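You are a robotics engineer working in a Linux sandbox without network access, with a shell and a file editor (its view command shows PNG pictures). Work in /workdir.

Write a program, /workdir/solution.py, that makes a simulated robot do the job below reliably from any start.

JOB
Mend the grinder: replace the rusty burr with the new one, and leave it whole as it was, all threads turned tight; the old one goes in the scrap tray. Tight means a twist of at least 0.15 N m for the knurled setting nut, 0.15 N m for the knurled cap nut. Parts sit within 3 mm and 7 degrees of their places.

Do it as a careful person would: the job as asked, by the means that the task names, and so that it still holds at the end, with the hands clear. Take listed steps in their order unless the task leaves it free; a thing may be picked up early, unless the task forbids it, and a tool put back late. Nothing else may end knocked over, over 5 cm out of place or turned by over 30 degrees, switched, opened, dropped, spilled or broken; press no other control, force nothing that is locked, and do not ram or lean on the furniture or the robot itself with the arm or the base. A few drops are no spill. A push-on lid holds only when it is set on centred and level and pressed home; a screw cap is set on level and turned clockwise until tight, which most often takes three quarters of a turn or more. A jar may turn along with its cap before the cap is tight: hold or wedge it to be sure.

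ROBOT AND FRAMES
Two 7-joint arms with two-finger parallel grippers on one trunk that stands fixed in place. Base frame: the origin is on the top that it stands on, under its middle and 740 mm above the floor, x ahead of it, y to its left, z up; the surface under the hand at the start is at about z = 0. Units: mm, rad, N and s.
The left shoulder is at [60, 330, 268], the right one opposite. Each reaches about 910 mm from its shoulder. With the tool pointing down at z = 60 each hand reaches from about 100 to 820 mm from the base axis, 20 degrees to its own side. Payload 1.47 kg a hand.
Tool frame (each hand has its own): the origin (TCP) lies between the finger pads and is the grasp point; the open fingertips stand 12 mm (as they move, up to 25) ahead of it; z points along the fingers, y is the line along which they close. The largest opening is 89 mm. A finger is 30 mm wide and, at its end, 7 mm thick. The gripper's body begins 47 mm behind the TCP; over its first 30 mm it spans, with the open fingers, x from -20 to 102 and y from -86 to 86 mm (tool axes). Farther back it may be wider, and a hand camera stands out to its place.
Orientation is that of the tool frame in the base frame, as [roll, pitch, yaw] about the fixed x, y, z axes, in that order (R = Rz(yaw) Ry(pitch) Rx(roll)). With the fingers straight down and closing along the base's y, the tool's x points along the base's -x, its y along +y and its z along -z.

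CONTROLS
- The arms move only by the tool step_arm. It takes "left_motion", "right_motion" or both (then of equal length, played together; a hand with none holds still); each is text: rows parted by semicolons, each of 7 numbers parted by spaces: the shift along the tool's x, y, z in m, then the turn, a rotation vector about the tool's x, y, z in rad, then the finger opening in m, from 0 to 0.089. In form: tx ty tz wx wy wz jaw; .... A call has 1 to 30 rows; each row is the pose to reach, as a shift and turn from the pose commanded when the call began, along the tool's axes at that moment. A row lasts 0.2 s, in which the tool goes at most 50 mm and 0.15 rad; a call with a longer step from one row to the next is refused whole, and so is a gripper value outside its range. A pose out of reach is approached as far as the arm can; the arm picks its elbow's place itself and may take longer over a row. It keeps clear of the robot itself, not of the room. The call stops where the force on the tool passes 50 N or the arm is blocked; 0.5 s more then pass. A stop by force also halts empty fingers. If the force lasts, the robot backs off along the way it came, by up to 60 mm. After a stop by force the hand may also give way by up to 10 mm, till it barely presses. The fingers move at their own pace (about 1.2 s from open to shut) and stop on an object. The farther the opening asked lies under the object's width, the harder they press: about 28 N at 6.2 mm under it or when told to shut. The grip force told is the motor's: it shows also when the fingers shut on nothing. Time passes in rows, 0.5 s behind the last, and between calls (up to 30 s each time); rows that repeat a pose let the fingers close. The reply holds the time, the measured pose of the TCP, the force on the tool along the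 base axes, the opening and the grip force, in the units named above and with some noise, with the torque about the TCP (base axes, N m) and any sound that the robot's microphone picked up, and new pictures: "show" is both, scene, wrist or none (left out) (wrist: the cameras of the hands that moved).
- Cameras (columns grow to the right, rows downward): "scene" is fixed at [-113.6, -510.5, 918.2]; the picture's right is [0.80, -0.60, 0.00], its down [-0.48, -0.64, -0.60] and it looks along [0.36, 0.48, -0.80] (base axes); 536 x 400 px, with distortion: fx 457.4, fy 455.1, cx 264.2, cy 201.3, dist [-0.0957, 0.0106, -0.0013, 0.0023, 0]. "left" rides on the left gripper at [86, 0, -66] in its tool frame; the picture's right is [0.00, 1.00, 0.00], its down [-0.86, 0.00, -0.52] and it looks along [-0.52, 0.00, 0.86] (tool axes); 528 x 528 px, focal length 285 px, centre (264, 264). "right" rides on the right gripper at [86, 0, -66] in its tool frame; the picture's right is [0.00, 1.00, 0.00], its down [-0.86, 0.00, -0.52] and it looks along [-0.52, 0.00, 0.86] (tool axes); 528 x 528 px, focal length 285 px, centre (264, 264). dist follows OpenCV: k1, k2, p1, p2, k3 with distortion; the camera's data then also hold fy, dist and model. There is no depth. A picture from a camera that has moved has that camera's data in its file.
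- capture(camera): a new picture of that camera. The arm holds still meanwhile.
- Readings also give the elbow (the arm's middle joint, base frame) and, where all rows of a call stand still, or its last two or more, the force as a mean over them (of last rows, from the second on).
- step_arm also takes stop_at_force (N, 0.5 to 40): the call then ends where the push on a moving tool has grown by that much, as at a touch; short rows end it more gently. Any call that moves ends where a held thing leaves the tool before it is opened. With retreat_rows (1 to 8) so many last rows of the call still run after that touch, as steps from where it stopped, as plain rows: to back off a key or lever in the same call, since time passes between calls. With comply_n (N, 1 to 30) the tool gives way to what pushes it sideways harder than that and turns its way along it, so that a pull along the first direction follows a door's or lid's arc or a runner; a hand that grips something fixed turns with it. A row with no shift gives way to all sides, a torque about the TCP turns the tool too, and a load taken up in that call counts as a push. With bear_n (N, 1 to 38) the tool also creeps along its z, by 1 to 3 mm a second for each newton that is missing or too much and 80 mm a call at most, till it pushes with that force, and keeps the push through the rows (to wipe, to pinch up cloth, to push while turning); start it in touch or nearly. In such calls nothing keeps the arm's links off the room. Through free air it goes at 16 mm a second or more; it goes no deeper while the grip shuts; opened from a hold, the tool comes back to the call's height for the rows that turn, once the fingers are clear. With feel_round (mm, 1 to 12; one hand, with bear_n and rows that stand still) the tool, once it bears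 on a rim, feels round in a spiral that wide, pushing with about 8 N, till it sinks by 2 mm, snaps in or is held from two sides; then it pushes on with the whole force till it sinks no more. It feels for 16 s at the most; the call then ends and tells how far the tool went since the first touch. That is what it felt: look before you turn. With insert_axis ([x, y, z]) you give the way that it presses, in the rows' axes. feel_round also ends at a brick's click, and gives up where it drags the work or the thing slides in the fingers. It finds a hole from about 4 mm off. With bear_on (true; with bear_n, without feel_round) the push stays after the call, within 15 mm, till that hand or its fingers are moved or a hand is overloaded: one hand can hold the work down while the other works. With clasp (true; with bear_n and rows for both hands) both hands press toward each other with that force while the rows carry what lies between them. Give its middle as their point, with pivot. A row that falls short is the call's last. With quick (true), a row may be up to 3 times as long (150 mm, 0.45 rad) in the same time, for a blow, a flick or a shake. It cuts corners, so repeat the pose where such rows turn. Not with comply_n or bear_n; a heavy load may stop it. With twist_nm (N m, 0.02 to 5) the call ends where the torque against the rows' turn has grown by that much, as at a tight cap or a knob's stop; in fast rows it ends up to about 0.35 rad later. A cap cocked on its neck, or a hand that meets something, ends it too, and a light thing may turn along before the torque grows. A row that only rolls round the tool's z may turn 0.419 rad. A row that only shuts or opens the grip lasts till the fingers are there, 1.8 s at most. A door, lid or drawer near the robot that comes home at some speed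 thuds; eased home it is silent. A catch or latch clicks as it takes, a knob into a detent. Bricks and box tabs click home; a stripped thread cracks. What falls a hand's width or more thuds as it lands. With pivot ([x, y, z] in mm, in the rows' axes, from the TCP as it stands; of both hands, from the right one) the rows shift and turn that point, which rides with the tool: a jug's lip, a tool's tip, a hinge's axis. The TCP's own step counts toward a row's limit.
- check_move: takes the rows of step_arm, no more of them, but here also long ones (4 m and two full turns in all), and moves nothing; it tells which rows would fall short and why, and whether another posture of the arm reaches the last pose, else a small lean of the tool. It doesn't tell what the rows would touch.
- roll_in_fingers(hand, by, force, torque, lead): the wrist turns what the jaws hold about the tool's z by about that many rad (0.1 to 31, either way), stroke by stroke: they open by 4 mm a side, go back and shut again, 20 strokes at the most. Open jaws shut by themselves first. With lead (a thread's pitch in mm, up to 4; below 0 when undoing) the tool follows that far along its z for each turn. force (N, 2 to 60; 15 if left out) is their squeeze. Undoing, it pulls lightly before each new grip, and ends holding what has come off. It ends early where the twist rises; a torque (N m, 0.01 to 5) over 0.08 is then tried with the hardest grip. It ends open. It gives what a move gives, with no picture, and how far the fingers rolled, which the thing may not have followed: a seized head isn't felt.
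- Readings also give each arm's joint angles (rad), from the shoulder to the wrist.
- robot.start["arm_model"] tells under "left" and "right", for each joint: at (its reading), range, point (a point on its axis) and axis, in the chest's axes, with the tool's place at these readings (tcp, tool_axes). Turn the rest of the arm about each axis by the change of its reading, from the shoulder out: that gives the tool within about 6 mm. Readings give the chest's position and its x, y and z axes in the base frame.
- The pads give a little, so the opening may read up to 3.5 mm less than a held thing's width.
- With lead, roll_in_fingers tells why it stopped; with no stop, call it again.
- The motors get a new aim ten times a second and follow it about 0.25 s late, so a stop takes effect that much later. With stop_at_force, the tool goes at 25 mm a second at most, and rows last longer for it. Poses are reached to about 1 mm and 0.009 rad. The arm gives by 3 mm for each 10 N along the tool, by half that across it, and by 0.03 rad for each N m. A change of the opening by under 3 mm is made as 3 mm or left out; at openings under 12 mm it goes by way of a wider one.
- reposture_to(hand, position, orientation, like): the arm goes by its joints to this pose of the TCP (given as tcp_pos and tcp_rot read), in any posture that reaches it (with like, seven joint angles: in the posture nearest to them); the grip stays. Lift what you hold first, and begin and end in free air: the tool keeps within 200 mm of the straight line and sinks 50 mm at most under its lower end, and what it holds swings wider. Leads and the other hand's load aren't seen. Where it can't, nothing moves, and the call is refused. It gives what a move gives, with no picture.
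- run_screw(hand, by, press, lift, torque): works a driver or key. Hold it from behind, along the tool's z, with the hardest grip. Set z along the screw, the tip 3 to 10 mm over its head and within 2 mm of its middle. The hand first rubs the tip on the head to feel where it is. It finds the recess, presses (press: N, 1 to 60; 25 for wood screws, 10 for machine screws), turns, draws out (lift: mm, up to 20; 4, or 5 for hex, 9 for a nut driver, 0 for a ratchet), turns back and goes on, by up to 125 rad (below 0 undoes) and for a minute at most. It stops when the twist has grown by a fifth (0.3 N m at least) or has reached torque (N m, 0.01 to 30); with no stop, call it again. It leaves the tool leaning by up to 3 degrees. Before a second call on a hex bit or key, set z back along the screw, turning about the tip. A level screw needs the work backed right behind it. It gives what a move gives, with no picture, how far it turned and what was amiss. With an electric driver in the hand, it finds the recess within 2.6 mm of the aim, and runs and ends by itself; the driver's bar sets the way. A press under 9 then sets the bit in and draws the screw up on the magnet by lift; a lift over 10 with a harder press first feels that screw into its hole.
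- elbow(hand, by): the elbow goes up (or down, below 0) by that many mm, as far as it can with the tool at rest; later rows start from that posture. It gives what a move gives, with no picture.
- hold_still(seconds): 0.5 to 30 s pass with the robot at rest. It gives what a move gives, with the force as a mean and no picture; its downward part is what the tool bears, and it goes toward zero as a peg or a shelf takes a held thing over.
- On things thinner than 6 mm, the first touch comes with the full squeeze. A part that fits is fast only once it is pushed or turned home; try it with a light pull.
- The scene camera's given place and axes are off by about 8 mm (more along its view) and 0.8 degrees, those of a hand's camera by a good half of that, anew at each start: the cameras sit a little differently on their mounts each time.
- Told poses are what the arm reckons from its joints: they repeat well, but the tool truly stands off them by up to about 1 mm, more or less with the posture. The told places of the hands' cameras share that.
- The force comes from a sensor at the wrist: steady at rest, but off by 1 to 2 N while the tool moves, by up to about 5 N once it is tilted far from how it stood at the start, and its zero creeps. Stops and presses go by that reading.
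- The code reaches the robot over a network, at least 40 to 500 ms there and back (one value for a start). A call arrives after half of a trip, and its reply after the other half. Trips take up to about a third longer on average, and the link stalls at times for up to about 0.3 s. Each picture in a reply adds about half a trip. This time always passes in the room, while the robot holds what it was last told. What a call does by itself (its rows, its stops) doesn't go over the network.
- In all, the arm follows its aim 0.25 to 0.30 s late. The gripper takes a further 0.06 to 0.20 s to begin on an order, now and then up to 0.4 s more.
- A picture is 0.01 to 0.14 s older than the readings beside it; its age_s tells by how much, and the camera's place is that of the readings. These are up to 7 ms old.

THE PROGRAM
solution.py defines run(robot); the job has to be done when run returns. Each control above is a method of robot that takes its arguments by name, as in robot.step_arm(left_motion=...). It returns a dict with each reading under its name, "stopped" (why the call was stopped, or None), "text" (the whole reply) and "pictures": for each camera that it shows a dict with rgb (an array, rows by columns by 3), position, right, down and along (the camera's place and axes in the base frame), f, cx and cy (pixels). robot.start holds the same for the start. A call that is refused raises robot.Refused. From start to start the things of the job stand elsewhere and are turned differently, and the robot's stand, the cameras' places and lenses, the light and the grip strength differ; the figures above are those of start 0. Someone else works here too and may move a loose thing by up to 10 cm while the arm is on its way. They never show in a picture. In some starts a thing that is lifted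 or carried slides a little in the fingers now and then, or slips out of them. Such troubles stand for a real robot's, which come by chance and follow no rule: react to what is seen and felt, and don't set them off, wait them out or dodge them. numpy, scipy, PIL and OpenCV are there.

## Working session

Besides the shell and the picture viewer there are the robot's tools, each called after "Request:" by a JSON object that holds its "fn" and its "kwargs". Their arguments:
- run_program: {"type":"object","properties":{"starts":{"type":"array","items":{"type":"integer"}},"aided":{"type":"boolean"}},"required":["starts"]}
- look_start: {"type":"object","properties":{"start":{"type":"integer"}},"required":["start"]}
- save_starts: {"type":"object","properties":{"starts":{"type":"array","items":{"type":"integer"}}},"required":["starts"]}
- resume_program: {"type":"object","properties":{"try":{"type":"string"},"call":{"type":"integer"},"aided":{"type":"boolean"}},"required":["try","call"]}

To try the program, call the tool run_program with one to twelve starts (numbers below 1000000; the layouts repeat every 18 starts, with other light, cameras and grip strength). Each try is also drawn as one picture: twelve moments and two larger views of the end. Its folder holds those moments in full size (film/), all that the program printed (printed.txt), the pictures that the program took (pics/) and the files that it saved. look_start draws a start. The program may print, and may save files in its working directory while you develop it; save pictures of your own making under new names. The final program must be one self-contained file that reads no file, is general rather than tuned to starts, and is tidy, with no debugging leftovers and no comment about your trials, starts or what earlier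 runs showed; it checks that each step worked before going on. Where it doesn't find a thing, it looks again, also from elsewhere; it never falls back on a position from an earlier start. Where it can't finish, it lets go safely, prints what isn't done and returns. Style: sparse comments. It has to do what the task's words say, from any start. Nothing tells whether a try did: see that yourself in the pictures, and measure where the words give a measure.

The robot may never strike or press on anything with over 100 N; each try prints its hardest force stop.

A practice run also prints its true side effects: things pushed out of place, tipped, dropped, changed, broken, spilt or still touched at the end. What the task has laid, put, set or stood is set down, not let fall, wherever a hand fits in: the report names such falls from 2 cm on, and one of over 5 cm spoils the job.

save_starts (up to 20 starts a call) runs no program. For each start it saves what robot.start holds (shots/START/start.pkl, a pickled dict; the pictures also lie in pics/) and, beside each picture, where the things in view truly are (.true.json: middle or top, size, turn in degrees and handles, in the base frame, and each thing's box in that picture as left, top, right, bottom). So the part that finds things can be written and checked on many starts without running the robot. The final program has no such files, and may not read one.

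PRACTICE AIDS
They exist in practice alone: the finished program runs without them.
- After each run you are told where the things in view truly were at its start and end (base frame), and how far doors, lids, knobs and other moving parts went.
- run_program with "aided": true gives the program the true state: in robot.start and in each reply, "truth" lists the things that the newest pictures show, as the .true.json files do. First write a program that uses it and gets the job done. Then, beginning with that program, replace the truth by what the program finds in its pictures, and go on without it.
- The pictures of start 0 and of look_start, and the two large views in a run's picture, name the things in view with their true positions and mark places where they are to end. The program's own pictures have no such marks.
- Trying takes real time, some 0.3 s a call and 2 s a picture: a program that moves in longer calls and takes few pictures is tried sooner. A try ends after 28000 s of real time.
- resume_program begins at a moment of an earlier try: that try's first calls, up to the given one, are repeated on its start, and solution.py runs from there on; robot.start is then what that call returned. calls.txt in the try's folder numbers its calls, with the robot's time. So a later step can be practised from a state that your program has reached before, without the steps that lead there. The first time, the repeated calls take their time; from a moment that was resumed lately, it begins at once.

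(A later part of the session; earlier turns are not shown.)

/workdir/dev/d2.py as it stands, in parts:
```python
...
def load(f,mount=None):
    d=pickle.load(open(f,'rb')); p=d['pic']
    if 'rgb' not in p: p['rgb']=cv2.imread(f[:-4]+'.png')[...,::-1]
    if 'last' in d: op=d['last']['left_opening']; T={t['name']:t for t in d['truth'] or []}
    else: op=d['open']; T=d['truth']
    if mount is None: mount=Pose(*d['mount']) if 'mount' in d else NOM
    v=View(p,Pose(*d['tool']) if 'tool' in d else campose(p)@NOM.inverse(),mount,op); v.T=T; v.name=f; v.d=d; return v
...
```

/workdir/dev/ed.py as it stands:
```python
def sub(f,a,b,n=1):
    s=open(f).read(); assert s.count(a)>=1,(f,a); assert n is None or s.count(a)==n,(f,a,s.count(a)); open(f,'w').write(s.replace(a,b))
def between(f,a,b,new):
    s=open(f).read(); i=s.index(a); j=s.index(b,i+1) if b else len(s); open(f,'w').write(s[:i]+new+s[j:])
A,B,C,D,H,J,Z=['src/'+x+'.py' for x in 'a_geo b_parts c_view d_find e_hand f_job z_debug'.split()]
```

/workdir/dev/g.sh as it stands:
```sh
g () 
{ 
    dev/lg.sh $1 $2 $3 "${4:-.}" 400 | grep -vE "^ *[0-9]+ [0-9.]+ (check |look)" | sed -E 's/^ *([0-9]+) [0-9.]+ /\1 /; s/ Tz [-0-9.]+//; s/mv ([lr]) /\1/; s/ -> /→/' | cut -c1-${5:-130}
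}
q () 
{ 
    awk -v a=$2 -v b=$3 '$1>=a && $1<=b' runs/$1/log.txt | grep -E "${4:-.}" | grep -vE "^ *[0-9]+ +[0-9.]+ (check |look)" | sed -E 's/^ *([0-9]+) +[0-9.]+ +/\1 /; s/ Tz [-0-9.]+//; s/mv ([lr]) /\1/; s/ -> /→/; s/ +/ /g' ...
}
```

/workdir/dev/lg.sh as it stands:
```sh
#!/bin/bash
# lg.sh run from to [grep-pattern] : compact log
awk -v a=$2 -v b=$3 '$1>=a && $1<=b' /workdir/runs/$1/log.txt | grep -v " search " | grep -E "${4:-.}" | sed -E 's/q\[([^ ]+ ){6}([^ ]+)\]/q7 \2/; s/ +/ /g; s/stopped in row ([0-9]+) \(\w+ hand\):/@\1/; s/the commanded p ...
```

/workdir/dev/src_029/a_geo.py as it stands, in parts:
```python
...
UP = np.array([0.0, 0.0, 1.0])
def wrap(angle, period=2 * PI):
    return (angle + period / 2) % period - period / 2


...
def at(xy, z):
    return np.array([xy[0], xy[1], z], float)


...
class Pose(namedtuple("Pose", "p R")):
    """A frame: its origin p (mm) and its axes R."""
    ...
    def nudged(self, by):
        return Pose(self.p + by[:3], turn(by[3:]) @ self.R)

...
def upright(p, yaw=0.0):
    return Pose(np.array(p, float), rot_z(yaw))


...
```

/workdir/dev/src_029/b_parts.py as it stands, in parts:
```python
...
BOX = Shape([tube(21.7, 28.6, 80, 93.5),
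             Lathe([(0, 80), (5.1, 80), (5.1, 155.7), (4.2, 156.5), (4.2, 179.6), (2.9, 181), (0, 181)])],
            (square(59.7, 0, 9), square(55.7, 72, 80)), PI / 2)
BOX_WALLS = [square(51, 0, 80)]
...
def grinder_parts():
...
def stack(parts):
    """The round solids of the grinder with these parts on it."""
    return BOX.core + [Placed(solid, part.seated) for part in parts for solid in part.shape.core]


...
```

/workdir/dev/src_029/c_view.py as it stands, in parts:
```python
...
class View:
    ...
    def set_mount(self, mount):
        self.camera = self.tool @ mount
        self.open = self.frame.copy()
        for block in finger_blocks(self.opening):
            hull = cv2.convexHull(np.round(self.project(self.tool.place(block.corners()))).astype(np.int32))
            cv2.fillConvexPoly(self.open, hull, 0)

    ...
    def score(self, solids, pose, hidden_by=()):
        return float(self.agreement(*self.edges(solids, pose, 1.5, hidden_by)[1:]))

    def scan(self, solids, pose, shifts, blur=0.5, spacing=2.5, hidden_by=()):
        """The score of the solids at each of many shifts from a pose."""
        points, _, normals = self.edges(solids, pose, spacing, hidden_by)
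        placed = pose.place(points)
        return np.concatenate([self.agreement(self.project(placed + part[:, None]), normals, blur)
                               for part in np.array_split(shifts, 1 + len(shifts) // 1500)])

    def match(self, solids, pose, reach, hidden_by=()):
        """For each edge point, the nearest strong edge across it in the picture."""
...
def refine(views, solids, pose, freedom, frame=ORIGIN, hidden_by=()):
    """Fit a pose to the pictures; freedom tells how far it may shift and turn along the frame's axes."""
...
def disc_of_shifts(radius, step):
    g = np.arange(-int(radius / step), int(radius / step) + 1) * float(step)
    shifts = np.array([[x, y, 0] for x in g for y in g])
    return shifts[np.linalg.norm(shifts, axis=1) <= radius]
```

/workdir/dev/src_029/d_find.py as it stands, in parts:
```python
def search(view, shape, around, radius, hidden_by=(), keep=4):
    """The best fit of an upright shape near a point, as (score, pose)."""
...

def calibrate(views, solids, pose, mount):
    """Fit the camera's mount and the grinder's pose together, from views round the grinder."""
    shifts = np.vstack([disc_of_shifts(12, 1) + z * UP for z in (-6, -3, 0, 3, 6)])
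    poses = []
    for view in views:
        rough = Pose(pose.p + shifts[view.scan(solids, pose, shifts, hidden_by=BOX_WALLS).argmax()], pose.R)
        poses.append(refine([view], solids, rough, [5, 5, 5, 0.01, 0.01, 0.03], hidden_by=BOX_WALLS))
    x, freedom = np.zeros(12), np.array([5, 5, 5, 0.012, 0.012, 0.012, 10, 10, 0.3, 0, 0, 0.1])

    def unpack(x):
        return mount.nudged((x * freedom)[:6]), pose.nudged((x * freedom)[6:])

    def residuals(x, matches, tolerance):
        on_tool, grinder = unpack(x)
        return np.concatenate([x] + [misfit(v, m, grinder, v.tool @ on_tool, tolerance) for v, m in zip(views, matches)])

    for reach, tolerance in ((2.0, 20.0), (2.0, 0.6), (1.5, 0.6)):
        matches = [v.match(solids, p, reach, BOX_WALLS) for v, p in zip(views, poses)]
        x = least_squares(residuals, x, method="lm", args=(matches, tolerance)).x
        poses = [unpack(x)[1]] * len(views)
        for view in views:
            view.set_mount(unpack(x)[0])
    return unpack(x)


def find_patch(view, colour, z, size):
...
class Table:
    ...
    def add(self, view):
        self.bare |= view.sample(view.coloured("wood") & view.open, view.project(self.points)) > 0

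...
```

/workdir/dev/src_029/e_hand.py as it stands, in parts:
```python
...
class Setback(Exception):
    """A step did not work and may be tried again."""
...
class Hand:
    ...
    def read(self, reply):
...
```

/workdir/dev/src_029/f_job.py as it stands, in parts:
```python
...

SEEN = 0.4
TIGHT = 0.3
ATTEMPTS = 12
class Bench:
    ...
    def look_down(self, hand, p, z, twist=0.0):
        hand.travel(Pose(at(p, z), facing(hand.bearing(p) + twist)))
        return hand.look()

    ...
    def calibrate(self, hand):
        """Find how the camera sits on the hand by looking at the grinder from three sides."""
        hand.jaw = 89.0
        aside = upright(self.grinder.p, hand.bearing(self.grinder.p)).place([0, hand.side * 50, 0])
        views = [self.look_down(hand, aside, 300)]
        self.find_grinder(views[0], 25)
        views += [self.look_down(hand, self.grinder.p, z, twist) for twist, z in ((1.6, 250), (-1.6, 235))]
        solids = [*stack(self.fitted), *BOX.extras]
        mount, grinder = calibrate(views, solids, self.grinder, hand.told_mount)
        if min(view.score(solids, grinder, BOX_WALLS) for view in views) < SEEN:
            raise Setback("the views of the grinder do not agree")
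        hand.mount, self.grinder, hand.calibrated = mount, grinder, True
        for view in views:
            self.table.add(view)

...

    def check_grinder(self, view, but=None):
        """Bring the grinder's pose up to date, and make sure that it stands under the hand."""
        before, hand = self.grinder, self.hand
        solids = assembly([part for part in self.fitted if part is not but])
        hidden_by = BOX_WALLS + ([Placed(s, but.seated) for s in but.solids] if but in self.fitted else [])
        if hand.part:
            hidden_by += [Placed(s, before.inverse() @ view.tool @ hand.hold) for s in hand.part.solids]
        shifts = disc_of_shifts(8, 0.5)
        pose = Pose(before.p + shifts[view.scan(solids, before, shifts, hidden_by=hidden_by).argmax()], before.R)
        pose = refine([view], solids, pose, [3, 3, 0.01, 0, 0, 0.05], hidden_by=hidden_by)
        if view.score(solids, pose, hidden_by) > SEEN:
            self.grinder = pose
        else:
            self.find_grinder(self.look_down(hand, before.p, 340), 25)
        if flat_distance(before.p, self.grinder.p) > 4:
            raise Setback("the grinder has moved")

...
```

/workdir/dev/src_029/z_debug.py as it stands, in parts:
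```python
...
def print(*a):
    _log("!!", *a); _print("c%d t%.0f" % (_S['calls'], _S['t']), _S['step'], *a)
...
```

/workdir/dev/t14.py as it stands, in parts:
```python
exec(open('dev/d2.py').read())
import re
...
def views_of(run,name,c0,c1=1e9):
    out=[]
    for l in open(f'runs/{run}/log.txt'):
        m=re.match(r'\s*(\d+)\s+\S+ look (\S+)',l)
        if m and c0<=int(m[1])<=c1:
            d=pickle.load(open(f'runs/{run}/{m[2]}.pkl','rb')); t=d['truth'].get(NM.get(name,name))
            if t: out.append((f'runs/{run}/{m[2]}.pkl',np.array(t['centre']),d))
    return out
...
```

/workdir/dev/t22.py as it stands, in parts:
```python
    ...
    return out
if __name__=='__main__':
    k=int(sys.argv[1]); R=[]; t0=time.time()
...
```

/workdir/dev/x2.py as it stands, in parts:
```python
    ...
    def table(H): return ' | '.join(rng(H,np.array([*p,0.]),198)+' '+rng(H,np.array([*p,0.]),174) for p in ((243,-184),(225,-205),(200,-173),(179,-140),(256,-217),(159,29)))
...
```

```bash
cd /workdir; source dev/g.sh; grep -E "!!|calibrate|check_grinder|check_hold|==" runs/029_start58/log.txt | sed -E 's/ +/ /g' | cut -c1-170 | head -150
```

```text
 21 50.1 !! the views of the grinder do not agree
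 21 50.1 == back_off 
 34 71.6 !! the views of the grinder do not agree
 34 71.6 == back_off 
 47 93.3 !! the views of the grinder do not agree
 47 93.3 == back_off 
 60 114.5 !! the views of the grinder do not agree
 60 114.5 == back_off 
 77 150.1 calibrate right mount [ 0.8 1.8 -2.4] [-0.2 0.2 -0.4] grinder [200. 81.6 -0. ] y70.5 t0.0 
 81 158.0 check_grinder [200.1 81.6 -0. ] y70.3 t0.0 
 82 161.9 == take_off cap nut
 98 189.0 !! the views of the grinder do not agree
 98 189.0 == back_off 
 99 194.8 == take_off cap nut
 111 211.4 !! the views of the grinder do not agree
 111 211.4 == back_off 
 112 216.5 == take_off cap nut
 124 233.0 !! the views of the grinder do not agree
 124 233.0 == back_off 
 125 238.2 == take_off cap nut
 137 254.7 !! the views of the grinder do not agree
 137 254.7 == back_off 
 138 260.1 == take_off cap nut
 144 272.9 == lift_off cap nut
 151 285.2 !! the grinder has moved
 151 285.2 == back_off 
 152 287.6 == take_off cap nut
 152 287.6 == lift_off cap nut
 155 289.7 check_grinder [199.6 81.7 0. ] y70.9 t0.0 
 159 300.1 == unscrew cap nut
 192 401.8 == stand_on 
 198 416.6 check_hold cap nut True hold [ 0.2 0.1 27.7] 0.81 world [350.2 40. 41.8] y-132.4 t1.0 
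 208 436.2 == take_off crank
 222 460.0 !! the views of the grinder do not agree
 222 460.0 == back_off 
 223 463.9 == take_off crank
 235 480.1 !! the views of the grinder do not agree
 235 480.1 == back_off 
 236 484.2 == take_off crank
 248 500.2 !! the views of the grinder do not agree
 248 500.2 == back_off 
 249 504.1 == take_off crank
 261 520.8 !! the views of the grinder do not agree
 261 520.8 == back_off 
 262 525.1 == take_off crank
 268 537.7 == lift_off crank
 275 547.9 !! the grinder has moved
 275 547.9 == back_off 
 277 551.7 == take_off crank
 277 551.7 == lift_off crank
 280 553.9 check_grinder [199.6 81.5 -0. ] y70.9 t0.0 
 285 566.0 == stand_on 
 289 578.7 check_hold crank True hold [-1.4 -0. 26.8] 0.70 world [310.7 218.4 42.5] y-57.5 t7.5 
 296 591.2 == take_off setting nut
 311 618.0 !! the views of the grinder do not agree
 311 618.0 == back_off 
 312 622.5 == take_off setting nut
 324 638.8 !! the views of the grinder do not agree
 324 638.8 == back_off 
 325 643.4 == take_off setting nut
 337 659.6 !! the views of the grinder do not agree
 337 659.6 == back_off 
 338 664.1 == take_off setting nut
 350 680.7 !! the views of the grinder do not agree
 350 680.7 == back_off 
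 351 686.1 == take_off setting nut
 357 698.9 == lift_off setting nut
 362 708.2 !! the grinder has moved
 362 708.2 == back_off 
 363 710.4 == take_off setting nut
 363 710.4 == lift_off setting nut
 366 712.5 check_grinder [199.9 81.8 -0. ] y70.8 t0.0 
 370 723.6 == unscrew setting nut
 405 836.2 == stand_on 
 411 851.6 check_hold setting nut True hold [ 1.8 0.1 26.8] 0.72 world [291.9 -40.1 41.6] y165.5 t0.3 
 423 872.5 == take_off hopper
 437 895.8 !! the views of the grinder do not agree
 437 895.8 == back_off 
 438 899.9 == take_off hopper
 450 916.5 !! the views of the grinder do not agree
 450 916.5 == back_off 
 451 920.9 == take_off hopper
 463 937.0 !! the views of the grinder do not agree
 463 937.0 == back_off 
 464 941.1 == take_off hopper
 476 957.7 !! the views of the grinder do not agree
 476 957.7 == back_off 
 477 961.8 == take_off hopper
 483 974.5 == lift_off hopper
 490 984.9 !! the grinder has moved
 490 984.9 == back_off 
 492 988.6 == take_off hopper
 492 988.6 == lift_off hopper
 495 990.8 check_grinder [199.4 81.3 -0. ] y70.4 t0.0 
 501 1007.6 == stand_on 
 505 1019.1 check_hold hopper True hold [ 0.9 0.1 77.3] 0.79 world [130.8 -59.8 42.3] y-133.0 t0.2 
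 512 1033.1 == take_off spacer sleeve
 526 1058.2 !! the views of the grinder do not agree
 526 1058.2 == back_off 
 527 1061.7 == take_off spacer sleeve
 539 1077.7 !! the views of the grinder do not agree
 539 1077.7 == back_off 
 540 1081.1 == take_off spacer sleeve
 552 1097.3 !! the views of the grinder do not agree
 552 1097.3 == back_off 
 553 1100.7 == take_off spacer sleeve
 565 1116.7 !! the views of the grinder do not agree
 565 1116.7 == back_off 
 566 1120.0 == take_off spacer sleeve
 572 1132.7 == lift_off spacer sleeve
 579 1143.1 !! the grinder has moved
 579 1143.1 == back_off 
 581 1146.9 == take_off spacer sleeve
 581 1146.9 == lift_off spacer sleeve
 584 1150.2 check_grinder [199.7 81.4 -0. ] y70.5 t0.0 
 589 1164.3 == stand_on 
 593 1176.1 check_hold spacer sleeve True hold [ 0. 0.1 27.6] 0.78 world [250.2 180.4 42.2] y97.7 t0.3 
 600 1188.1 == take_off rusty burr
 616 1215.8 !! the views of the grinder do not agree
 616 1215.8 == back_off 
 617 1218.5 == take_off rusty burr
 629 1234.6 !! the views of the grinder do not agree
 629 1234.6 == back_off 
 630 1237.2 == take_off rusty burr
 642 1253.2 calibrate left mount [-3.4 -6.7 -3.5] [ 0.9 -0.4 -0.4] grinder [195. 79.6 -0. ] y70.7 t0.0 
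 642 1253.2 == lift_off rusty burr
 648 1262.3 check_grinder [195.3 80.4 -0. ] y70.6 t0.0 
 654 1280.1 == scrap 
 657 1284.8 == stand_on 
 661 1295.7 check_hold rusty burr False hold [17.4 0.1 36.6] 0.46 world [246.9 387.5 51. ] y148.2 t17.3 
 668 1307.1 == put_on new burr
 671 1316.5 == pick_up new burr
 678 1331.2 == pick_up new burr
 684 1348.5 == pick_up new burr
 690 1366.0 == pick_up new burr
 697 1377.7 == slip_on new burr
 701 1385.3 check_hold new burr False hold [19. 0.2 40.9] 0.45 world [192. 70.3 206.1] y-152.3 t19.2 
 701 1385.3 !! the new burr did not sit well in the fingers
 701 1385.3 == back_off 
 702 1387.4 == put_on new burr
 703 1387.4 == stand_on 
 707 1399.3 check_hold new burr False hold [17. 0.3 42.6] 0.50 world [371.8 -38.5 42. ] y177.8 t2.3 
 713 1409.0 == pick_up new burr
 718 1421.1 == pick_up new burr
 725 1432.6 == slip_on new burr
 728 1436.3 check_hold new burr False hold [17.4 0.6 42.1] 0.47 world [195.5 72. 205.2] y30.8 t19.2 
 728 1436.3 !! the new burr did not sit well in the fingers
 728 1436.3 == back_off 
 729 1438.5 == put_on new burr
 730 1438.5 == stand_on 
```

```bash
cd /workdir; grep -h " calibrate " runs/02[6-9]_*/log.txt | sed -E 's/ +/ /g' | cut -c1-150 | head -70
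```

```text
 23 49.0 calibrate left mount [-1.2 0.9 0.4] [ 0.1 0.5 -0.2] grinder [ 170.3 -125.3 0. ] y63.2 t0.0 TRUE[[170.0, -125.0] y-117.0 t0 z[0.0, 181.0]]
 245 537.2 calibrate right mount [ 2.3 -3. 6. ] [-0.4 -0.3 0. ] grinder [ 170.7 -124.7 -0. ] y63.3 t0.0 TRUE[[170.0, -125.0] y-117.0 t0 z[0.0, 181.0]]
 21 42.2 calibrate left mount [ 3.4 2.6 -3.4] [ 0.2 0.4 -0.2] grinder [305.1 128.9 0. ] y55.1 t0.0 TRUE[[305.0, 129.0] y-125.0 t0 z[0.0, 181.0]]
 110 246.2 calibrate right mount [-0.3 -3.6 -0.7] [ 0.6 -0.1 -0.5] grinder [305.2 128.8 -0. ] y55.3 t0.0 TRUE[[305.0, 129.0] y-125.0 t0 z[0.0, 181.0]]
 23 49.2 calibrate left mount [1. 2. 7.7] [-0.3 -0.4 -0. ] grinder [ 178.2 -139.7 0. ] y41.6 t0.0 TRUE[[179.0, -140.0] y-138.0 t0 z[0.0, 181.0]]
 274 538.9 calibrate right mount [-7.6 -1.2 -0.2] [-0. 0.2 -0.2] grinder [ 178.5 -139.7 -0. ] y41.5 t0.0 TRUE[[179.0, -140.0] y-138.0 t0 z[0.0, 181.0]
 23 46.8 calibrate left mount [ 6.2 -0.7 -4.3] [-0.2 0.3 -0.1] grinder [ 200.2 -172.3 -0. ] y58.0 t0.0 TRUE[[200.0, -173.0] y-32.0 t0 z[0.0, 181.0]]
 109 247.1 calibrate right mount [2.7 2.3 0.1] [ 0.4 -0.2 -0. ] grinder [ 200.8 -172.5 -0. ] y57.4 t0.0 TRUE[[200.0, -172.0] y-32.0 t0 z[0.0, 181.0]]
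 21 48.7 calibrate left mount [-0.6 -2.3 1. ] [ 0.2 0.2 -0. ] grinder [199.8 82.1 -0. ] y70.4 t0.0 TRUE[[200.0, 82.0] y-110.0 t0 z[0.0, 181.0]]
 735 744.2 calibrate right mount [-3.7 -3.6 2.6] [-0.2 0.5 0. ] grinder [199.8 81.8 0. ] y70.1 t0.0 TRUE[[200.0, 82.0] y-110.0 t0 z[0.0, 181.0]]
 21 49.1 calibrate left mount [ 3.7 -1.7 -4.2] [-0.9 -0.2 -0. ] grinder [353.1 159.6 0. ] y18.1 t0.0 TRUE[[352.0, 159.0] y-72.0 t0 z[0.0, 181.0]]
 742 1353.2 calibrate right mount [ 2.5 -2.3 4.6] [ 0.4 -0.7 0.4] grinder [352.4 156.9 0. ] y33.8 t0.0 
 23 49.1 calibrate left mount [-4.2 -1. 7.2] [-0.1 0.2 -0.5] grinder [ 178.4 -128.1 0. ] y69.2 t0.0 TRUE[[178.0, -128.0] y-111.0 t0 z[0.0, 181.0]]
 21 45.1 calibrate left mount [-4.4 -2.9 4.1] [0.3 0.4 0.2] grinder [261.2 94.7 0. ] y24.5 t0.0 TRUE[[261.0, 95.0] y-66.0 t0 z[0.0, 181.0]]
 124 273.0 calibrate right mount [-0.7 -1.9 4.7] [-0.1 0.3 0.3] grinder [260.4 95.1 -0. ] y24.8 t0.0 TRUE[[261.0, 95.0] y-66.0 t0 z[0.0, 181.0]]
 21 44.4 calibrate left mount [ 3.5 2.3 -3.3] [ 0.2 0.5 -0.1] grinder [305.1 129. -0. ] y55.0 t0.0 TRUE[[305.0, 129.0] y-125.0 t0 z[0.0, 181.0]]
 316 855.4 calibrate right mount [-0.3 -3.5 -0.7] [ 0.6 -0.1 -0.5] grinder [305.1 128.8 0. ] y55.3 t0.0 TRUE[[305.0, 129.0] y-125.0 t0 z[0.0, 181.0]]
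 21 49.8 calibrate left mount [-3.2 6.2 -0.6] [-0.1 0.2 -0.1] grinder [203.5 31.6 0.1] y77.2 t0.0 TRUE[[204.0, 32.0] y-103.0 t0 z[0.0, 181.0]]
 424 1200.8 calibrate right mount [ 1. 3.1 -7. ] [ 0.5 0.2 -0.5] grinder [204. 31. -0.] y77.3 t0.0 TRUE[[204.0, 32.0] y-103.0 t0 z[0.0, 181.0]]
 23 49.2 calibrate left mount [ 6.1 -0.8 -4.1] [-0.2 0.3 -0.3] grinder [ 200.3 -172.3 0. ] y58.1 t0.0 TRUE[[200.0, -173.0] y-32.0 t0 z[0.0, 181.0]]
 125 285.5 calibrate right mount [3. 1.2 0.2] [ 0.4 0.1 -0.7] grinder [ 200.9 -172.5 0. ] y58.1 t0.0 TRUE[[200.0, -172.0] y-32.0 t0 z[0.0, 181.0]]
 23 49.5 calibrate left mount [-4.2 -1.2 7.1] [-0.1 0.2 -0.5] grinder [ 178.3 -127.8 0. ] y69.2 t0.0 TRUE[[178.0, -128.0] y-111.0 t0 z[0.0, 181.0]]
 617 1436.7 calibrate right mount [ 0.3 -3.4 6. ] [ 0.3 0.6 -1.1] grinder [ 178.2 -128.2 0. ] y69.9 t0.0 TRUE[[178.0, -128.0] y-111.0 t0 z[0.0, 181.0]
 23 50.3 calibrate left mount [-1.1 6.5 3.6] [ 0. 0.4 -0.2] grinder [ 178.4 -139.7 0. ] y41.7 t0.0 
 225 477.4 calibrate right mount [ 4.9 -3.5 -9.3] [-0. -0.9 1.4] grinder [ 178.6 -139.6 -0.1] y40.8 t0.0 
 23 49.5 calibrate left mount [ 1.9 1.5 -8. ] [ 0.2 0.1 -0. ] grinder [ 199.9 -172.3 -0.1] y58.0 t0.0 
 219 476.6 calibrate right mount [ 6.8 -1.9 -7.2] [-0.1 0.2 -0.3] grinder [ 199.6 -172.3 -0. ] y58.3 t0.0 
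 21 46.9 calibrate left mount [1.4 1.1 3.9] [-0.1 -0.3 -0.3] grinder [200.6 82.6 -0. ] y70.2 t0.0 
 21 50.1 calibrate left mount [-5.1 -1.8 2.6] [-0.4 0.7 -0.7] grinder [352.4 159.5 0. ] y18.5 t0.0 
 23 52.6 calibrate left mount [0.1 1.4 1.6] [-0.2 0.1 0.2] grinder [ 178.5 -128.1 -0. ] y69.0 t0.0 
 233 533.3 calibrate right mount [ 5.8 -1.2 -7.1] [-0.3 0.2 -0.6] grinder [ 178.3 -128.3 -0. ] y69.7 t0.0 
 21 54.4 calibrate left mount [ 0.3 1.7 -11.7] [-0.7 0.2 0. ] grinder [260.8 95. -0. ] y24.4 t0.0 
 23 47.5 calibrate left mount [-1.2 3.5 -0.6] [ 0.2 -0.5 0.7] grinder [ 178.6 -139.8 -0. ] y41.6 t0.0 
 224 465.8 calibrate right mount [-4.1 -4.3 -1.8] [0.7 0.2 0.4] grinder [ 178.8 -139.6 -0. ] y41.5 t0.0 
 23 50.2 calibrate left mount [-3.4 3.1 11.8] [-0.5 -0.1 -0.1] grinder [ 199.3 -173. 0. ] y58.3 t0.0 
 217 461.6 calibrate right mount [ 0.4 0.3 -0.7] [-0.2 0.2 -0.5] grinder [ 200.5 -172.7 -0. ] y58.4 t0.0 
 77 150.1 calibrate right mount [ 0.8 1.8 -2.4] [-0.2 0.2 -0.4] grinder [200. 81.6 -0. ] y70.5 t0.0 
 642 1253.2 calibrate left mount [-3.4 -6.7 -3.5] [ 0.9 -0.4 -0.4] grinder [195. 79.6 -0. ] y70.7 t0.0 
 21 47.0 calibrate left mount [-0.2 -4. 3.7] [-0.2 0.6 -0.4] grinder [352.8 159.2 -0. ] y18.3 t0.0 
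 23 49.0 calibrate left mount [-4.4 -3.6 10.7] [-0. 0.4 -1. ] grinder [ 178.7 -127.8 0. ] y69.4 t0.0 
 232 473.4 calibrate right mount [ 1.1 -4. -1.6] [-0.4 -0.4 -0.6] grinder [ 179.5 -125.9 -0. ] y69.8 t0.0 
 21 47.7 calibrate left mount [-2.7 -1.5 2. ] [ 0.3 0.1 -0. ] grinder [260.8 94.8 0. ] y24.5 t0.0 
```

```bash
cd /workdir; cat > dev/t30.py <<'E'
exec(open('dev/d2.py').read())
import re
def sets():
    for f in sorted(glob.glob('runs/02[5-9]_*/log.txt')):
        looks=[]
        for l in open(f):
            m=re.match(r'\s*(\d+)\s+\S+ look (\S+)',l)
            if m: looks.append(os.path.dirname(f)+'/'+m[2]+'.pkl')
            if re.match(r'\s*\d+\s+\S+ calibrate ',l) or 'do not agree' in l: yield looks[-3:],l
if __name__=='__main__':
    rng=np.random.default_rng(int(sys.argv[1])); sig=float(sys.argv[2])
    S=list(sets()); S=[s for s in S if '029' in s[0][0] and 'agree' not in s[1]]+[s for s in S if 'agree' in s[1]][::7]
    for fs,l in S:
        vs=[load(f) for f in fs]; d=vs[-1].d; told=Pose(*d['mount'])
        P={p.name:p for p in grinder_parts()}; P['new burr']=P['rusty burr']
        solids=[*stack([P[n] for n,_ in d['fitted']]),*BOX.extras]
        out=[]
        for k in range(2):
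            m=told.nudged(np.r_[rng.normal(0,sig,3),rng.normal(0,0.008,3)]*k)
            for v in vs: v.set_mount(m)
            g=Pose(*d['grinder']); val,p=search(vs[0],replace(BOX,core=solids[:-2]),g.p,25,BOX_WALLS); g=upright(at(p.p,0),p.yaw)
            t=time.time(); r=calibrate(vs,solids,g,m); t=time.time()-t
            out.append("%s %s sc %s"%((r[0].p-told.p).round(1),r[1].p[:2].round(1),np.array([v.score(solids,r[1],BOX_WALLS) for v in vs])))
        print(fs[0][5:-4],len(d['fitted']),' || '.join(out),'%.1fs'%t,flush=True)
E
python3 dev/t30.py 1 5
```

```text
029_start38/003_l 6 [-1.1  6.5  3.6] [ 178.4 -139.7] sc [0.68 0.71 0.6 ] || [-1.1  6.5  3.6] [ 178.4 -139.7] sc [0.68 0.71 0.6 ] 2.0s
029_start38/026_r 0 [ 4.9 -3.5 -9.3] [ 178.6 -139.6] sc [0.72 0.74 0.73] || [ 4.9 -3.5 -9.3] [ 178.6 -139.6] sc [0.72 0.74 0.73] 0.8s
029_start39/003_l 6 [ 1.9  1.5 -8. ] [ 199.9 -172.3] sc [0.65 0.67 0.7 ] || [ 8.   1.8 -8.8] [ 204.  -174.8] sc [0.64 0.2  0.28] 2.5s
029_start39/026_r 0 [ 6.8 -1.9 -7.2] [ 199.6 -172.3] sc [0.8  0.72 0.74] || [ 6.8 -1.9 -7.3] [ 199.6 -172.3] sc [0.8  0.72 0.74] 0.8s
029_start40/003_l 6 [1.4 1.1 3.9] [200.6  82.6] sc [0.7  0.71 0.65] || [1.4 1.1 4. ] [200.6  82.6] sc [0.7  0.71 0.65] 2.0s
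029_start41/003_l 6 [-5.1 -1.8  2.6] [352.4 159.5] sc [0.7  0.72 0.65] || [-5.1 -1.8  2.6] [352.4 159.5] sc [0.7  0.72 0.65] 1.9s
029_start42/003_l 6 [0.1 1.4 1.6] [ 178.5 -128.1] sc [0.73 0.73 0.67] || [0.1 1.3 1.6] [ 178.5 -128.1] sc [0.73 0.73 0.67] 1.9s
029_start42/026_r 0 [ 5.7 -1.2 -7.1] [ 178.3 -128.3] sc [0.81 0.7  0.76] || [ 5.8 -1.4 -7.1] [ 178.3 -128.3] sc [0.81 0.7  0.76] 0.7s
029_start43/003_l 6 [  0.3   1.7 -11.8] [260.8  95. ] sc [0.71 0.76 0.7 ] || [  0.3   1.7 -11.7] [260.8  95. ] sc [0.71 0.76 0.7 ] 2.1s
029_start56/003_l 6 [-1.2  3.5 -0.6] [ 178.6 -139.8] sc [0.7  0.74 0.61] || [-1.2  3.5 -0.6] [ 178.6 -139.8] sc [0.7  0.74 0.61] 1.9s
029_start56/026_r 0 [-4.1 -4.2 -1.8] [ 178.8 -139.6] sc [0.75 0.78 0.79] || [-6.2 -4.2 -2.1] [ 178.4 -140. ] sc [0.73 0.7  0.77] 0.9s
029_start57/003_l 6 [-3.5  3.  11.8] [ 199.3 -173. ] sc [0.64 0.65 0.7 ] || [-3.6  3.3 11.5] [ 199.4 -172.9] sc [0.65 0.65 0.69] 2.6s
029_start57/026_r 0 [ 0.4  0.3 -0.7] [ 200.5 -172.7] sc [0.83 0.79 0.75] || [ 1.9  0.3 -0.6] [ 200.4 -172.7] sc [0.82 0.78 0.75] 0.9s
029_start58/015_r 6 [ 0.8  1.8 -2.4] [200.   81.6] sc [0.76 0.71 0.71] || [ 0.8  1.8 -2.4] [200.   81.6] sc [0.76 0.71 0.71] 2.1s
029_start58/110_l 1 [-3.4 -6.8 -3.5] [195.   79.6] sc [0.76 0.41 0.41] || [-7.6  1.5 -3.6] [185.8  71.8] sc [0.76 0.18 0.22] 0.9s
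029_start59/003_l 6 [-0.2 -4.   3.7] [352.8 159.2] sc [0.7  0.72 0.66] || [-0.2 -4.   3.7] [352.8 159.2] sc [0.7  0.72 0.66] 2.0s
029_start60/003_l 6 [-4.4 -3.6 10.7] [ 178.7 -127.8] sc [0.7  0.72 0.68] || [-4.4 -3.6 10.7] [ 178.7 -127.8] sc [0.7  0.72 0.68] 2.0s
029_start60/026_r 0 [ 1.  -4.  -1.6] [ 179.5 -125.9] sc [0.77 0.74 0.73] || [ 1.  -4.  -1.6] [ 179.5 -125.9] sc [0.77 0.74 0.73] 0.8s
029_start61/003_l 6 [-2.7 -1.5  2. ] [260.8  94.8] sc [0.71 0.76 0.71] || [-2.7 -1.5  2. ] [260.8  94.8] sc [0.71 0.76 0.71] 2.2s
029_start58/003_l 6 [ -2.8 -12.1  -2.6] [196.2  78.4] sc [0.69 0.45 0.3 ] || [ -5.8 -12.7  -3.2] [195.2  77.2] sc [0.68 0.4  0.2 ] 2.1s
029_start58/028_l 6 [-3.6 -6.4 -1.8] [195.5  79.8] sc [0.72 0.27 0.3 ] || [-6.7 29.1 -2.1] [182.4  87.2] sc [0.72 0.11 0.13] 2.5s
029_start58/059_l 4 [-4.  -8.3 -1.5] [196.   79.9] sc [0.76 0.36 0.33] || [ -4.8 -15.7  -1.5] [197.9  80.1] sc [0.76 0.75 0.35] 1.7s
029_start58/090_l 2 [-3.6 -7.8 -2.8] [194.6  80.1] sc [0.73 0.38 0.4 ] || [ -4.4 -17.2  -6. ] [194.9  80.8] sc [0.72 0.55 0.34] 1.1s
```

```bash
cd /workdir; python3 - <<'E'
exec(open('dev/ed.py').read())
between(D,'def calibrate(','    x, freedom = np.zeros(12)','''def calibrate(views, solids, pose, mount):
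    """Fit the camera's mount and the grinder's pose together, from views round the grinder; None if they disagree."""
    poses = []
    for view in views:
        rough = pose
        for radius, step, depth, blur in ((50, 1.5, 14, 1.0), (5, 1.0, 4, 0.5)):
            shifts = np.vstack([disc_of_shifts(radius, step) + z * UP for z in np.linspace(-depth, depth, 5)])
            rough = Pose(rough.p + shifts[view.scan(solids, rough, shifts, blur, 2.5 * step, BOX_WALLS).argmax()], rough.R)
        poses.append(refine([view], solids, rough, [5, 5, 5, 0.01, 0.01, 0.03], hidden_by=BOX_WALLS))
    bars = [max(0.85 * view.score(solids, p, BOX_WALLS), SEEN) for view, p in zip(views, poses)]
''')
sub(D,'''((2.0, 20.0), (2.0, 0.6), (1.5, 0.6)):''','''((2.0, 20.0), (2.5, 0.6), (2.0, 0.6), (1.5, 0.6)):''')
sub(D,'''    return unpack(x)

''','''    return unpack(x) if all(view.score(solids, poses[0], BOX_WALLS) > bar for view, bar in zip(views, bars)) else None

''')
sub(J,'SEEN = 0.4\n','')
s=open(D).read(); open(D,'w').write("SEEN = 0.4                  # the score from which a shape counts as seen\n\n\n"+s)
between(J,"        self.find_grinder(views[0], 25)\n","    def check_grinder",'''        rough = self.find_grinder(views[0], 30)
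        views += [self.look_down(hand, rough.p, z, twist) for twist, z in ((1.6, 250), (-1.6, 235))]
        fit = calibrate(views, [*stack(self.fitted), *BOX.extras], rough, hand.told_mount)
        if not fit:
            raise Setback("the views of the grinder do not agree")
        (hand.mount, self.grinder), hand.calibrated = fit, True
        for view in views:
            self.table.add(view)

    def find_grinder(self, view, radius):
        for reach in (radius, 130):
            value, pose = search(view, replace(BOX, core=stack(self.fitted)), at(self.grinder.p, 0), reach, BOX_WALLS)
            if value > SEEN:
                return upright(at(pose.p, 0), self.grinder.yaw + wrap(pose.yaw - self.grinder.yaw, BOX.period))
        raise Setback("the grinder is not where it was")

''')
sub(J,"            self.find_grinder(self.look_down(hand, before.p, 340), 25)","            self.grinder = self.find_grinder(self.look_down(hand, before.p, 340), 25)")
E
python3 - <<'E'
s=open('dev/t30.py').read()
s=s.replace('''            out.append("%s %s sc %s"%(''','''            if r is None: out.append('NONE'); continue
            out.append("%s %s sc %s"%(''').replace("g.p,25,BOX","g.p,30,BOX")
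open('dev/t30.py','w').write(s)
E
python3 dev/t30.py 1 7
```

```text
029_start38/003_l 6 [-1.1  6.5  3.6] [ 178.4 -139.7] sc [0.68 0.71 0.6 ] || [-1.1  6.5  3.6] [ 178.4 -139.6] sc [0.68 0.71 0.6 ] 4.2s
029_start38/026_r 0 [ 5.  -3.5 -9.3] [ 178.6 -139.6] sc [0.72 0.74 0.73] || [ 4.9 -3.5 -9.3] [ 178.6 -139.6] sc [0.72 0.74 0.73] 2.0s
029_start39/003_l 6 [ 1.9  1.5 -8. ] [ 199.9 -172.3] sc [0.65 0.67 0.7 ] || [ 1.9  1.5 -8. ] [ 199.9 -172.3] sc [0.65 0.67 0.7 ] 4.8s
029_start39/026_r 0 [ 6.8 -1.9 -7.2] [ 199.6 -172.3] sc [0.8  0.72 0.74] || [ 6.8 -1.9 -7.2] [ 199.6 -172.3] sc [0.8  0.72 0.74] 2.0s
029_start40/003_l 6 [1.4 1.1 3.9] [200.6  82.6] sc [0.7  0.71 0.65] || [1.4 1.1 4. ] [200.6  82.6] sc [0.7  0.71 0.65] 4.5s
029_start41/003_l 6 [-5.1 -1.8  2.6] [352.4 159.5] sc [0.7  0.72 0.65] || [-5.1 -1.8  2.6] [352.4 159.5] sc [0.7  0.72 0.65] 5.3s
029_start42/003_l 6 [0.1 1.4 1.6] [ 178.5 -128.1] sc [0.73 0.73 0.67] || [0.1 1.4 1.6] [ 178.5 -128.1] sc [0.73 0.73 0.67] 4.3s
029_start42/026_r 0 [ 5.8 -1.3 -7.1] [ 178.3 -128.3] sc [0.81 0.7  0.76] || [ 5.8 -1.4 -7.1] [ 178.3 -128.3] sc [0.81 0.7  0.76] 2.7s
029_start43/003_l 6 [  0.3   1.7 -11.8] [260.8  95. ] sc [0.71 0.76 0.7 ] || [  0.3   1.7 -11.7] [260.8  95. ] sc [0.71 0.76 0.7 ] 4.9s
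029_start56/003_l 6 [-1.2  3.5 -0.6] [ 178.6 -139.8] sc [0.7  0.74 0.61] || [-1.2  3.5 -0.6] [ 178.6 -139.8] sc [0.7  0.74 0.61] 4.8s
029_start56/026_r 0 [-4.  -4.2 -1.8] [ 178.8 -139.6] sc [0.75 0.78 0.79] || [-4.  -4.2 -1.9] [ 178.8 -139.6] sc [0.75 0.78 0.79] 2.1s
029_start57/003_l 6 [-3.4  3.1 11.8] [ 199.3 -173. ] sc [0.64 0.65 0.7 ] || [-3.8  3.4 11.5] [ 199.3 -173. ] sc [0.56 0.55 0.59] 4.4s
029_start57/026_r 0 [ 1.2  0.3 -0.6] [ 200.4 -172.7] sc [0.83 0.78 0.75] || [ 2.1  0.2 -0.6] [ 200.4 -172.7] sc [0.83 0.78 0.75] 2.1s
029_start58/015_r 6 [ 0.8  1.8 -2.4] [200.   81.6] sc [0.76 0.71 0.71] || [ 0.8  1.8 -2.4] [200.   81.6] sc [0.76 0.71 0.71] 4.5s
029_start58/110_l 1 [ -1.9 -11.2  -3. ] [199.5  82.2] sc [0.77 0.78 0.73] || [ -2.  -11.2  -3.1] [199.5  82.2] sc [0.77 0.77 0.73] 2.6s
029_start59/003_l 6 [-0.2 -4.   3.7] [352.8 159.2] sc [0.7  0.72 0.66] || [-0.2 -4.   3.7] [352.8 159.2] sc [0.7  0.72 0.66] 5.3s
029_start60/003_l 6 [-4.4 -3.6 10.7] [ 178.7 -127.8] sc [0.7  0.72 0.68] || [-4.4 -3.6 10.7] [ 178.7 -127.8] sc [0.7  0.72 0.68] 4.6s
029_start60/026_r 0 [ 1.  -3.9 -1.6] [ 179.5 -125.8] sc [0.78 0.74 0.73] || [ 0.9 -4.  -1.7] [ 179.5 -125.8] sc [0.78 0.74 0.73] 2.1s
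029_start61/003_l 6 [-2.7 -1.5  2. ] [260.8  94.8] sc [0.71 0.76 0.71] || [-2.7 -1.5  2. ] [260.8  94.8] sc [0.71 0.75 0.71] 4.9s
029_start58/003_l 6 [-0.7 -9.8 -1.7] [199.7  82.1] sc [0.68 0.73 0.63] || [-0.7 -9.8 -1.7] [199.7  82.1] sc [0.68 0.73 0.63] 4.8s
029_start58/028_l 6 [ -0.8 -10.5  -1.6] [199.9  82.2] sc [0.72 0.73 0.63] || [ -0.8 -10.5  -1.6] [199.9  82.2] sc [0.72 0.73 0.63] 5.3s
029_start58/059_l 4 [ -0.8 -10.5  -1.5] [199.6  82.2] sc [0.76 0.75 0.72] || [ -0.8 -10.5  -1.5] [199.6  82.2] sc [0.76 0.75 0.72] 5.5s
029_start58/090_l 2 [ -2.2 -10.4  -2.7] [199.5  82.2] sc [0.73 0.75 0.73] || [ -2.2 -10.4  -2.8] [199.5  82.2] sc [0.73 0.75 0.73] 2.7s
```

```bash
cd /workdir; cat > dev/t31.py <<'E'
exec(open('dev/t30.py').read().split("if __name__")[0])
rng=np.random.default_rng(3)
fs=['runs/029_start57/00%d_l.pkl'%i for i in (3,4,5)]
vs=[load(f) for f in fs]; d=vs[-1].d; told=Pose(*d['mount'])
P={p.name:p for p in grinder_parts()}
solids=[*stack([P[n] for n,_ in d['fitted']]),*BOX.extras]
for k in range(10):
    e=np.r_[rng.normal(0,5,3),rng.normal(0,0.008,3)]
    m=told.nudged(e)
    for v in vs: v.set_mount(m)
    g=Pose(*d['grinder']); val,p=search(vs[0],replace(BOX,core=solids[:-2]),g.p,30,BOX_WALLS); g=upright(at(p.p,0),p.yaw)
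    r=calibrate(vs,solids,g,m)
    print(e[:3], '%.2f'%val, np.degrees(g.yaw)%90, r and ("%s %s %.1f sc %s"%((r[0].p-told.p).round(1),r[1].p[:2].round(1),np.degrees(r[1].yaw)%90,np.array([v.score(solids,r[1],BOX_WALLS) for v in vs]))))
E
python3 dev/t31.py; grep -h " search " runs/029_*/log.txt | awk '$1<25' | sed -E 's/ +/ /g' | cut -c1-80 | head -50
```

```text
[ 10.2  -12.78   2.09] 0.56 58.30043996768813 [-3.4  3.1 11.8] [ 199.3 -173. ] 58.3 sc [0.64 0.65 0.7 ]
[-10.1   -1.16  -4.33] 0.45 62.544668371313094 [-3.5  3.1 11.8] [ 199.3 -173. ] 58.3 sc [0.64 0.65 0.7 ]
[-1.41 -3.34 -5.28] 0.42 52.861540978226415 [-3.4  3.  11.8] [ 199.3 -173. ] 58.3 sc [0.64 0.65 0.7 ]
[ 4.79 -1.    0.12] 0.50 56.66374796794541 [-3.4  3.1 11.8] [ 199.3 -173. ] 58.3 sc [0.64 0.65 0.7 ]
[-0.91  2.7   9.68] 0.64 57.65237497163514 [-3.4  3.1 11.9] [ 199.3 -173. ] 58.3 sc [0.64 0.65 0.7 ]
[-4.43 -1.46  4.41] 0.61 58.25379670267535 [-3.5  3.1 11.8] [ 199.3 -173. ] 58.3 sc [0.64 0.65 0.7 ]
[-14.14   5.11  -4.8 ] 0.43 58.753200231428295 [-3.5  3.1 11.8] [ 199.3 -173. ] 58.3 sc [0.64 0.65 0.7 ]
[-2.22 -5.38  0.13] 0.51 59.495300373511334 [-3.5  3.1 11.8] [ 199.3 -173. ] 58.3 sc [0.64 0.65 0.7 ]
[ 0.97  5.56 -1.03] 0.51 58.56427836173169 [-3.4  3.1 11.8] [ 199.3 -173. ] 58.3 sc [0.64 0.65 0.7 ]
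[-1.07 -3.91  1.15] 0.52 57.89703067681471 [-3.5  3.1 11.8] [ 199.3 -173. ] 58.3 sc [0.64 0.65 0.7 ]
 7 12.4 search r260 0.53 [ 174.8 -130.8 -0.6] y41.0 t0.0
 8 12.4 search r260 0.64 [ 176.1 -148.1 -3.1] y43.0 t0.0
 15 40.9 search r25 0.68 [ 185.9 -137.5 2.6] y41.6 t0.0
 7 11.6 search r260 0.23 [448.6 290.2 -0.1] y56.5 t0.0
 8 11.6 search r260 0.54 [ 195.5 -175. -2.2] y58.4 t0.0
 15 40.1 search r25 0.63 [ 201. -169.2 -6.1] y57.7 t0.0
 7 12.3 search r260 0.60 [197.5 80.7 1.2] y69.9 t0.0
 8 12.3 search r260 0.56 [199. 84.5 0.2] y71.5 t0.0
 13 37.6 search r25 0.70 [199.2 83.3 2.6] y70.0 t0.0
 7 13.2 search r260 0.75 [358.4 160.5 2.1] y17.5 t0.0
 8 13.2 search r260 0.20 [ 307. -206.7 -0. ] y88.8 t0.0
 13 39.5 search r25 0.71 [358. 158.2 1.5] y17.6 t0.0
 7 12.0 search r260 0.51 [ 178.9 -128.2 -0.9] y68.5 t0.0
 8 12.0 search r260 0.63 [ 177.1 -130.8 -3.1] y68.2 t0.0
 15 41.9 search r25 0.73 [ 180.4 -128.1 0.7] y69.1 t0.0
 7 14.3 search r260 0.59 [268.8 101.1 -2.1] y24.5 t0.0
 8 14.3 search r260 0.19 [ 314. -199.5 -0.1] y1.1 t0.0
 13 42.0 search r25 0.57 [266.9 95.3 -2.5] y24.3 t0.0
 7 11.4 search r260 0.20 [447. 296.1 -0.2] y66.1 t0.0
 8 11.4 search r260 0.66 [ 178.9 -142.4 0.7] y42.0 t0.0
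 15 38.7 search r25 0.70 [ 180.7 -140.2 -0.5] y42.4 t0.0
 7 12.0 search r260 0.22 [305.2 197.6 0.1] y19.3 t0.0
 8 12.0 search r260 0.57 [ 201.1 -172. -0.3] y58.2 t0.0
 15 41.0 search r25 0.52 [ 202.6 -175.8 2.3] y59.3 t0.0
 7 12.3 search r260 0.60 [197.7 65.8 0.5] y70.4 t0.0
 8 12.3 search r260 0.57 [202.1 81.8 -0.3] y73.0 t0.0
 13 38.5 search r25 0.65 [187.7 74.2 -0. ] y70.9 t0.0
 7 11.8 search r260 0.74 [353. 157.5 3. ] y17.5 t0.0
 8 11.8 search r260 0.19 [ 449. -261.7 -0.1] y17.6 t0.0
 13 37.6 search r25 0.71 [352.3 157.3 2.2] y17.5 t0.0
 7 11.2 search r260 0.22 [302.6 205. 0.1] y81.0 t0.0
 8 11.2 search r260 0.65 [ 179.8 -133.9 -1.1] y69.2 t0.0
 15 40.3 search r25 0.59 [ 176. -130.9 2.3] y68.1 t0.0
 7 12.8 search r260 0.69 [262.2 93.4 1.9] y24.9 t0.0
 8 12.8 search r260 0.43 [263.3 97.2 -0.2] y24.7 t0.0
 13 38.1 search r25 0.70 [260.9 93.5 2. ] y24.3 t0.0
```

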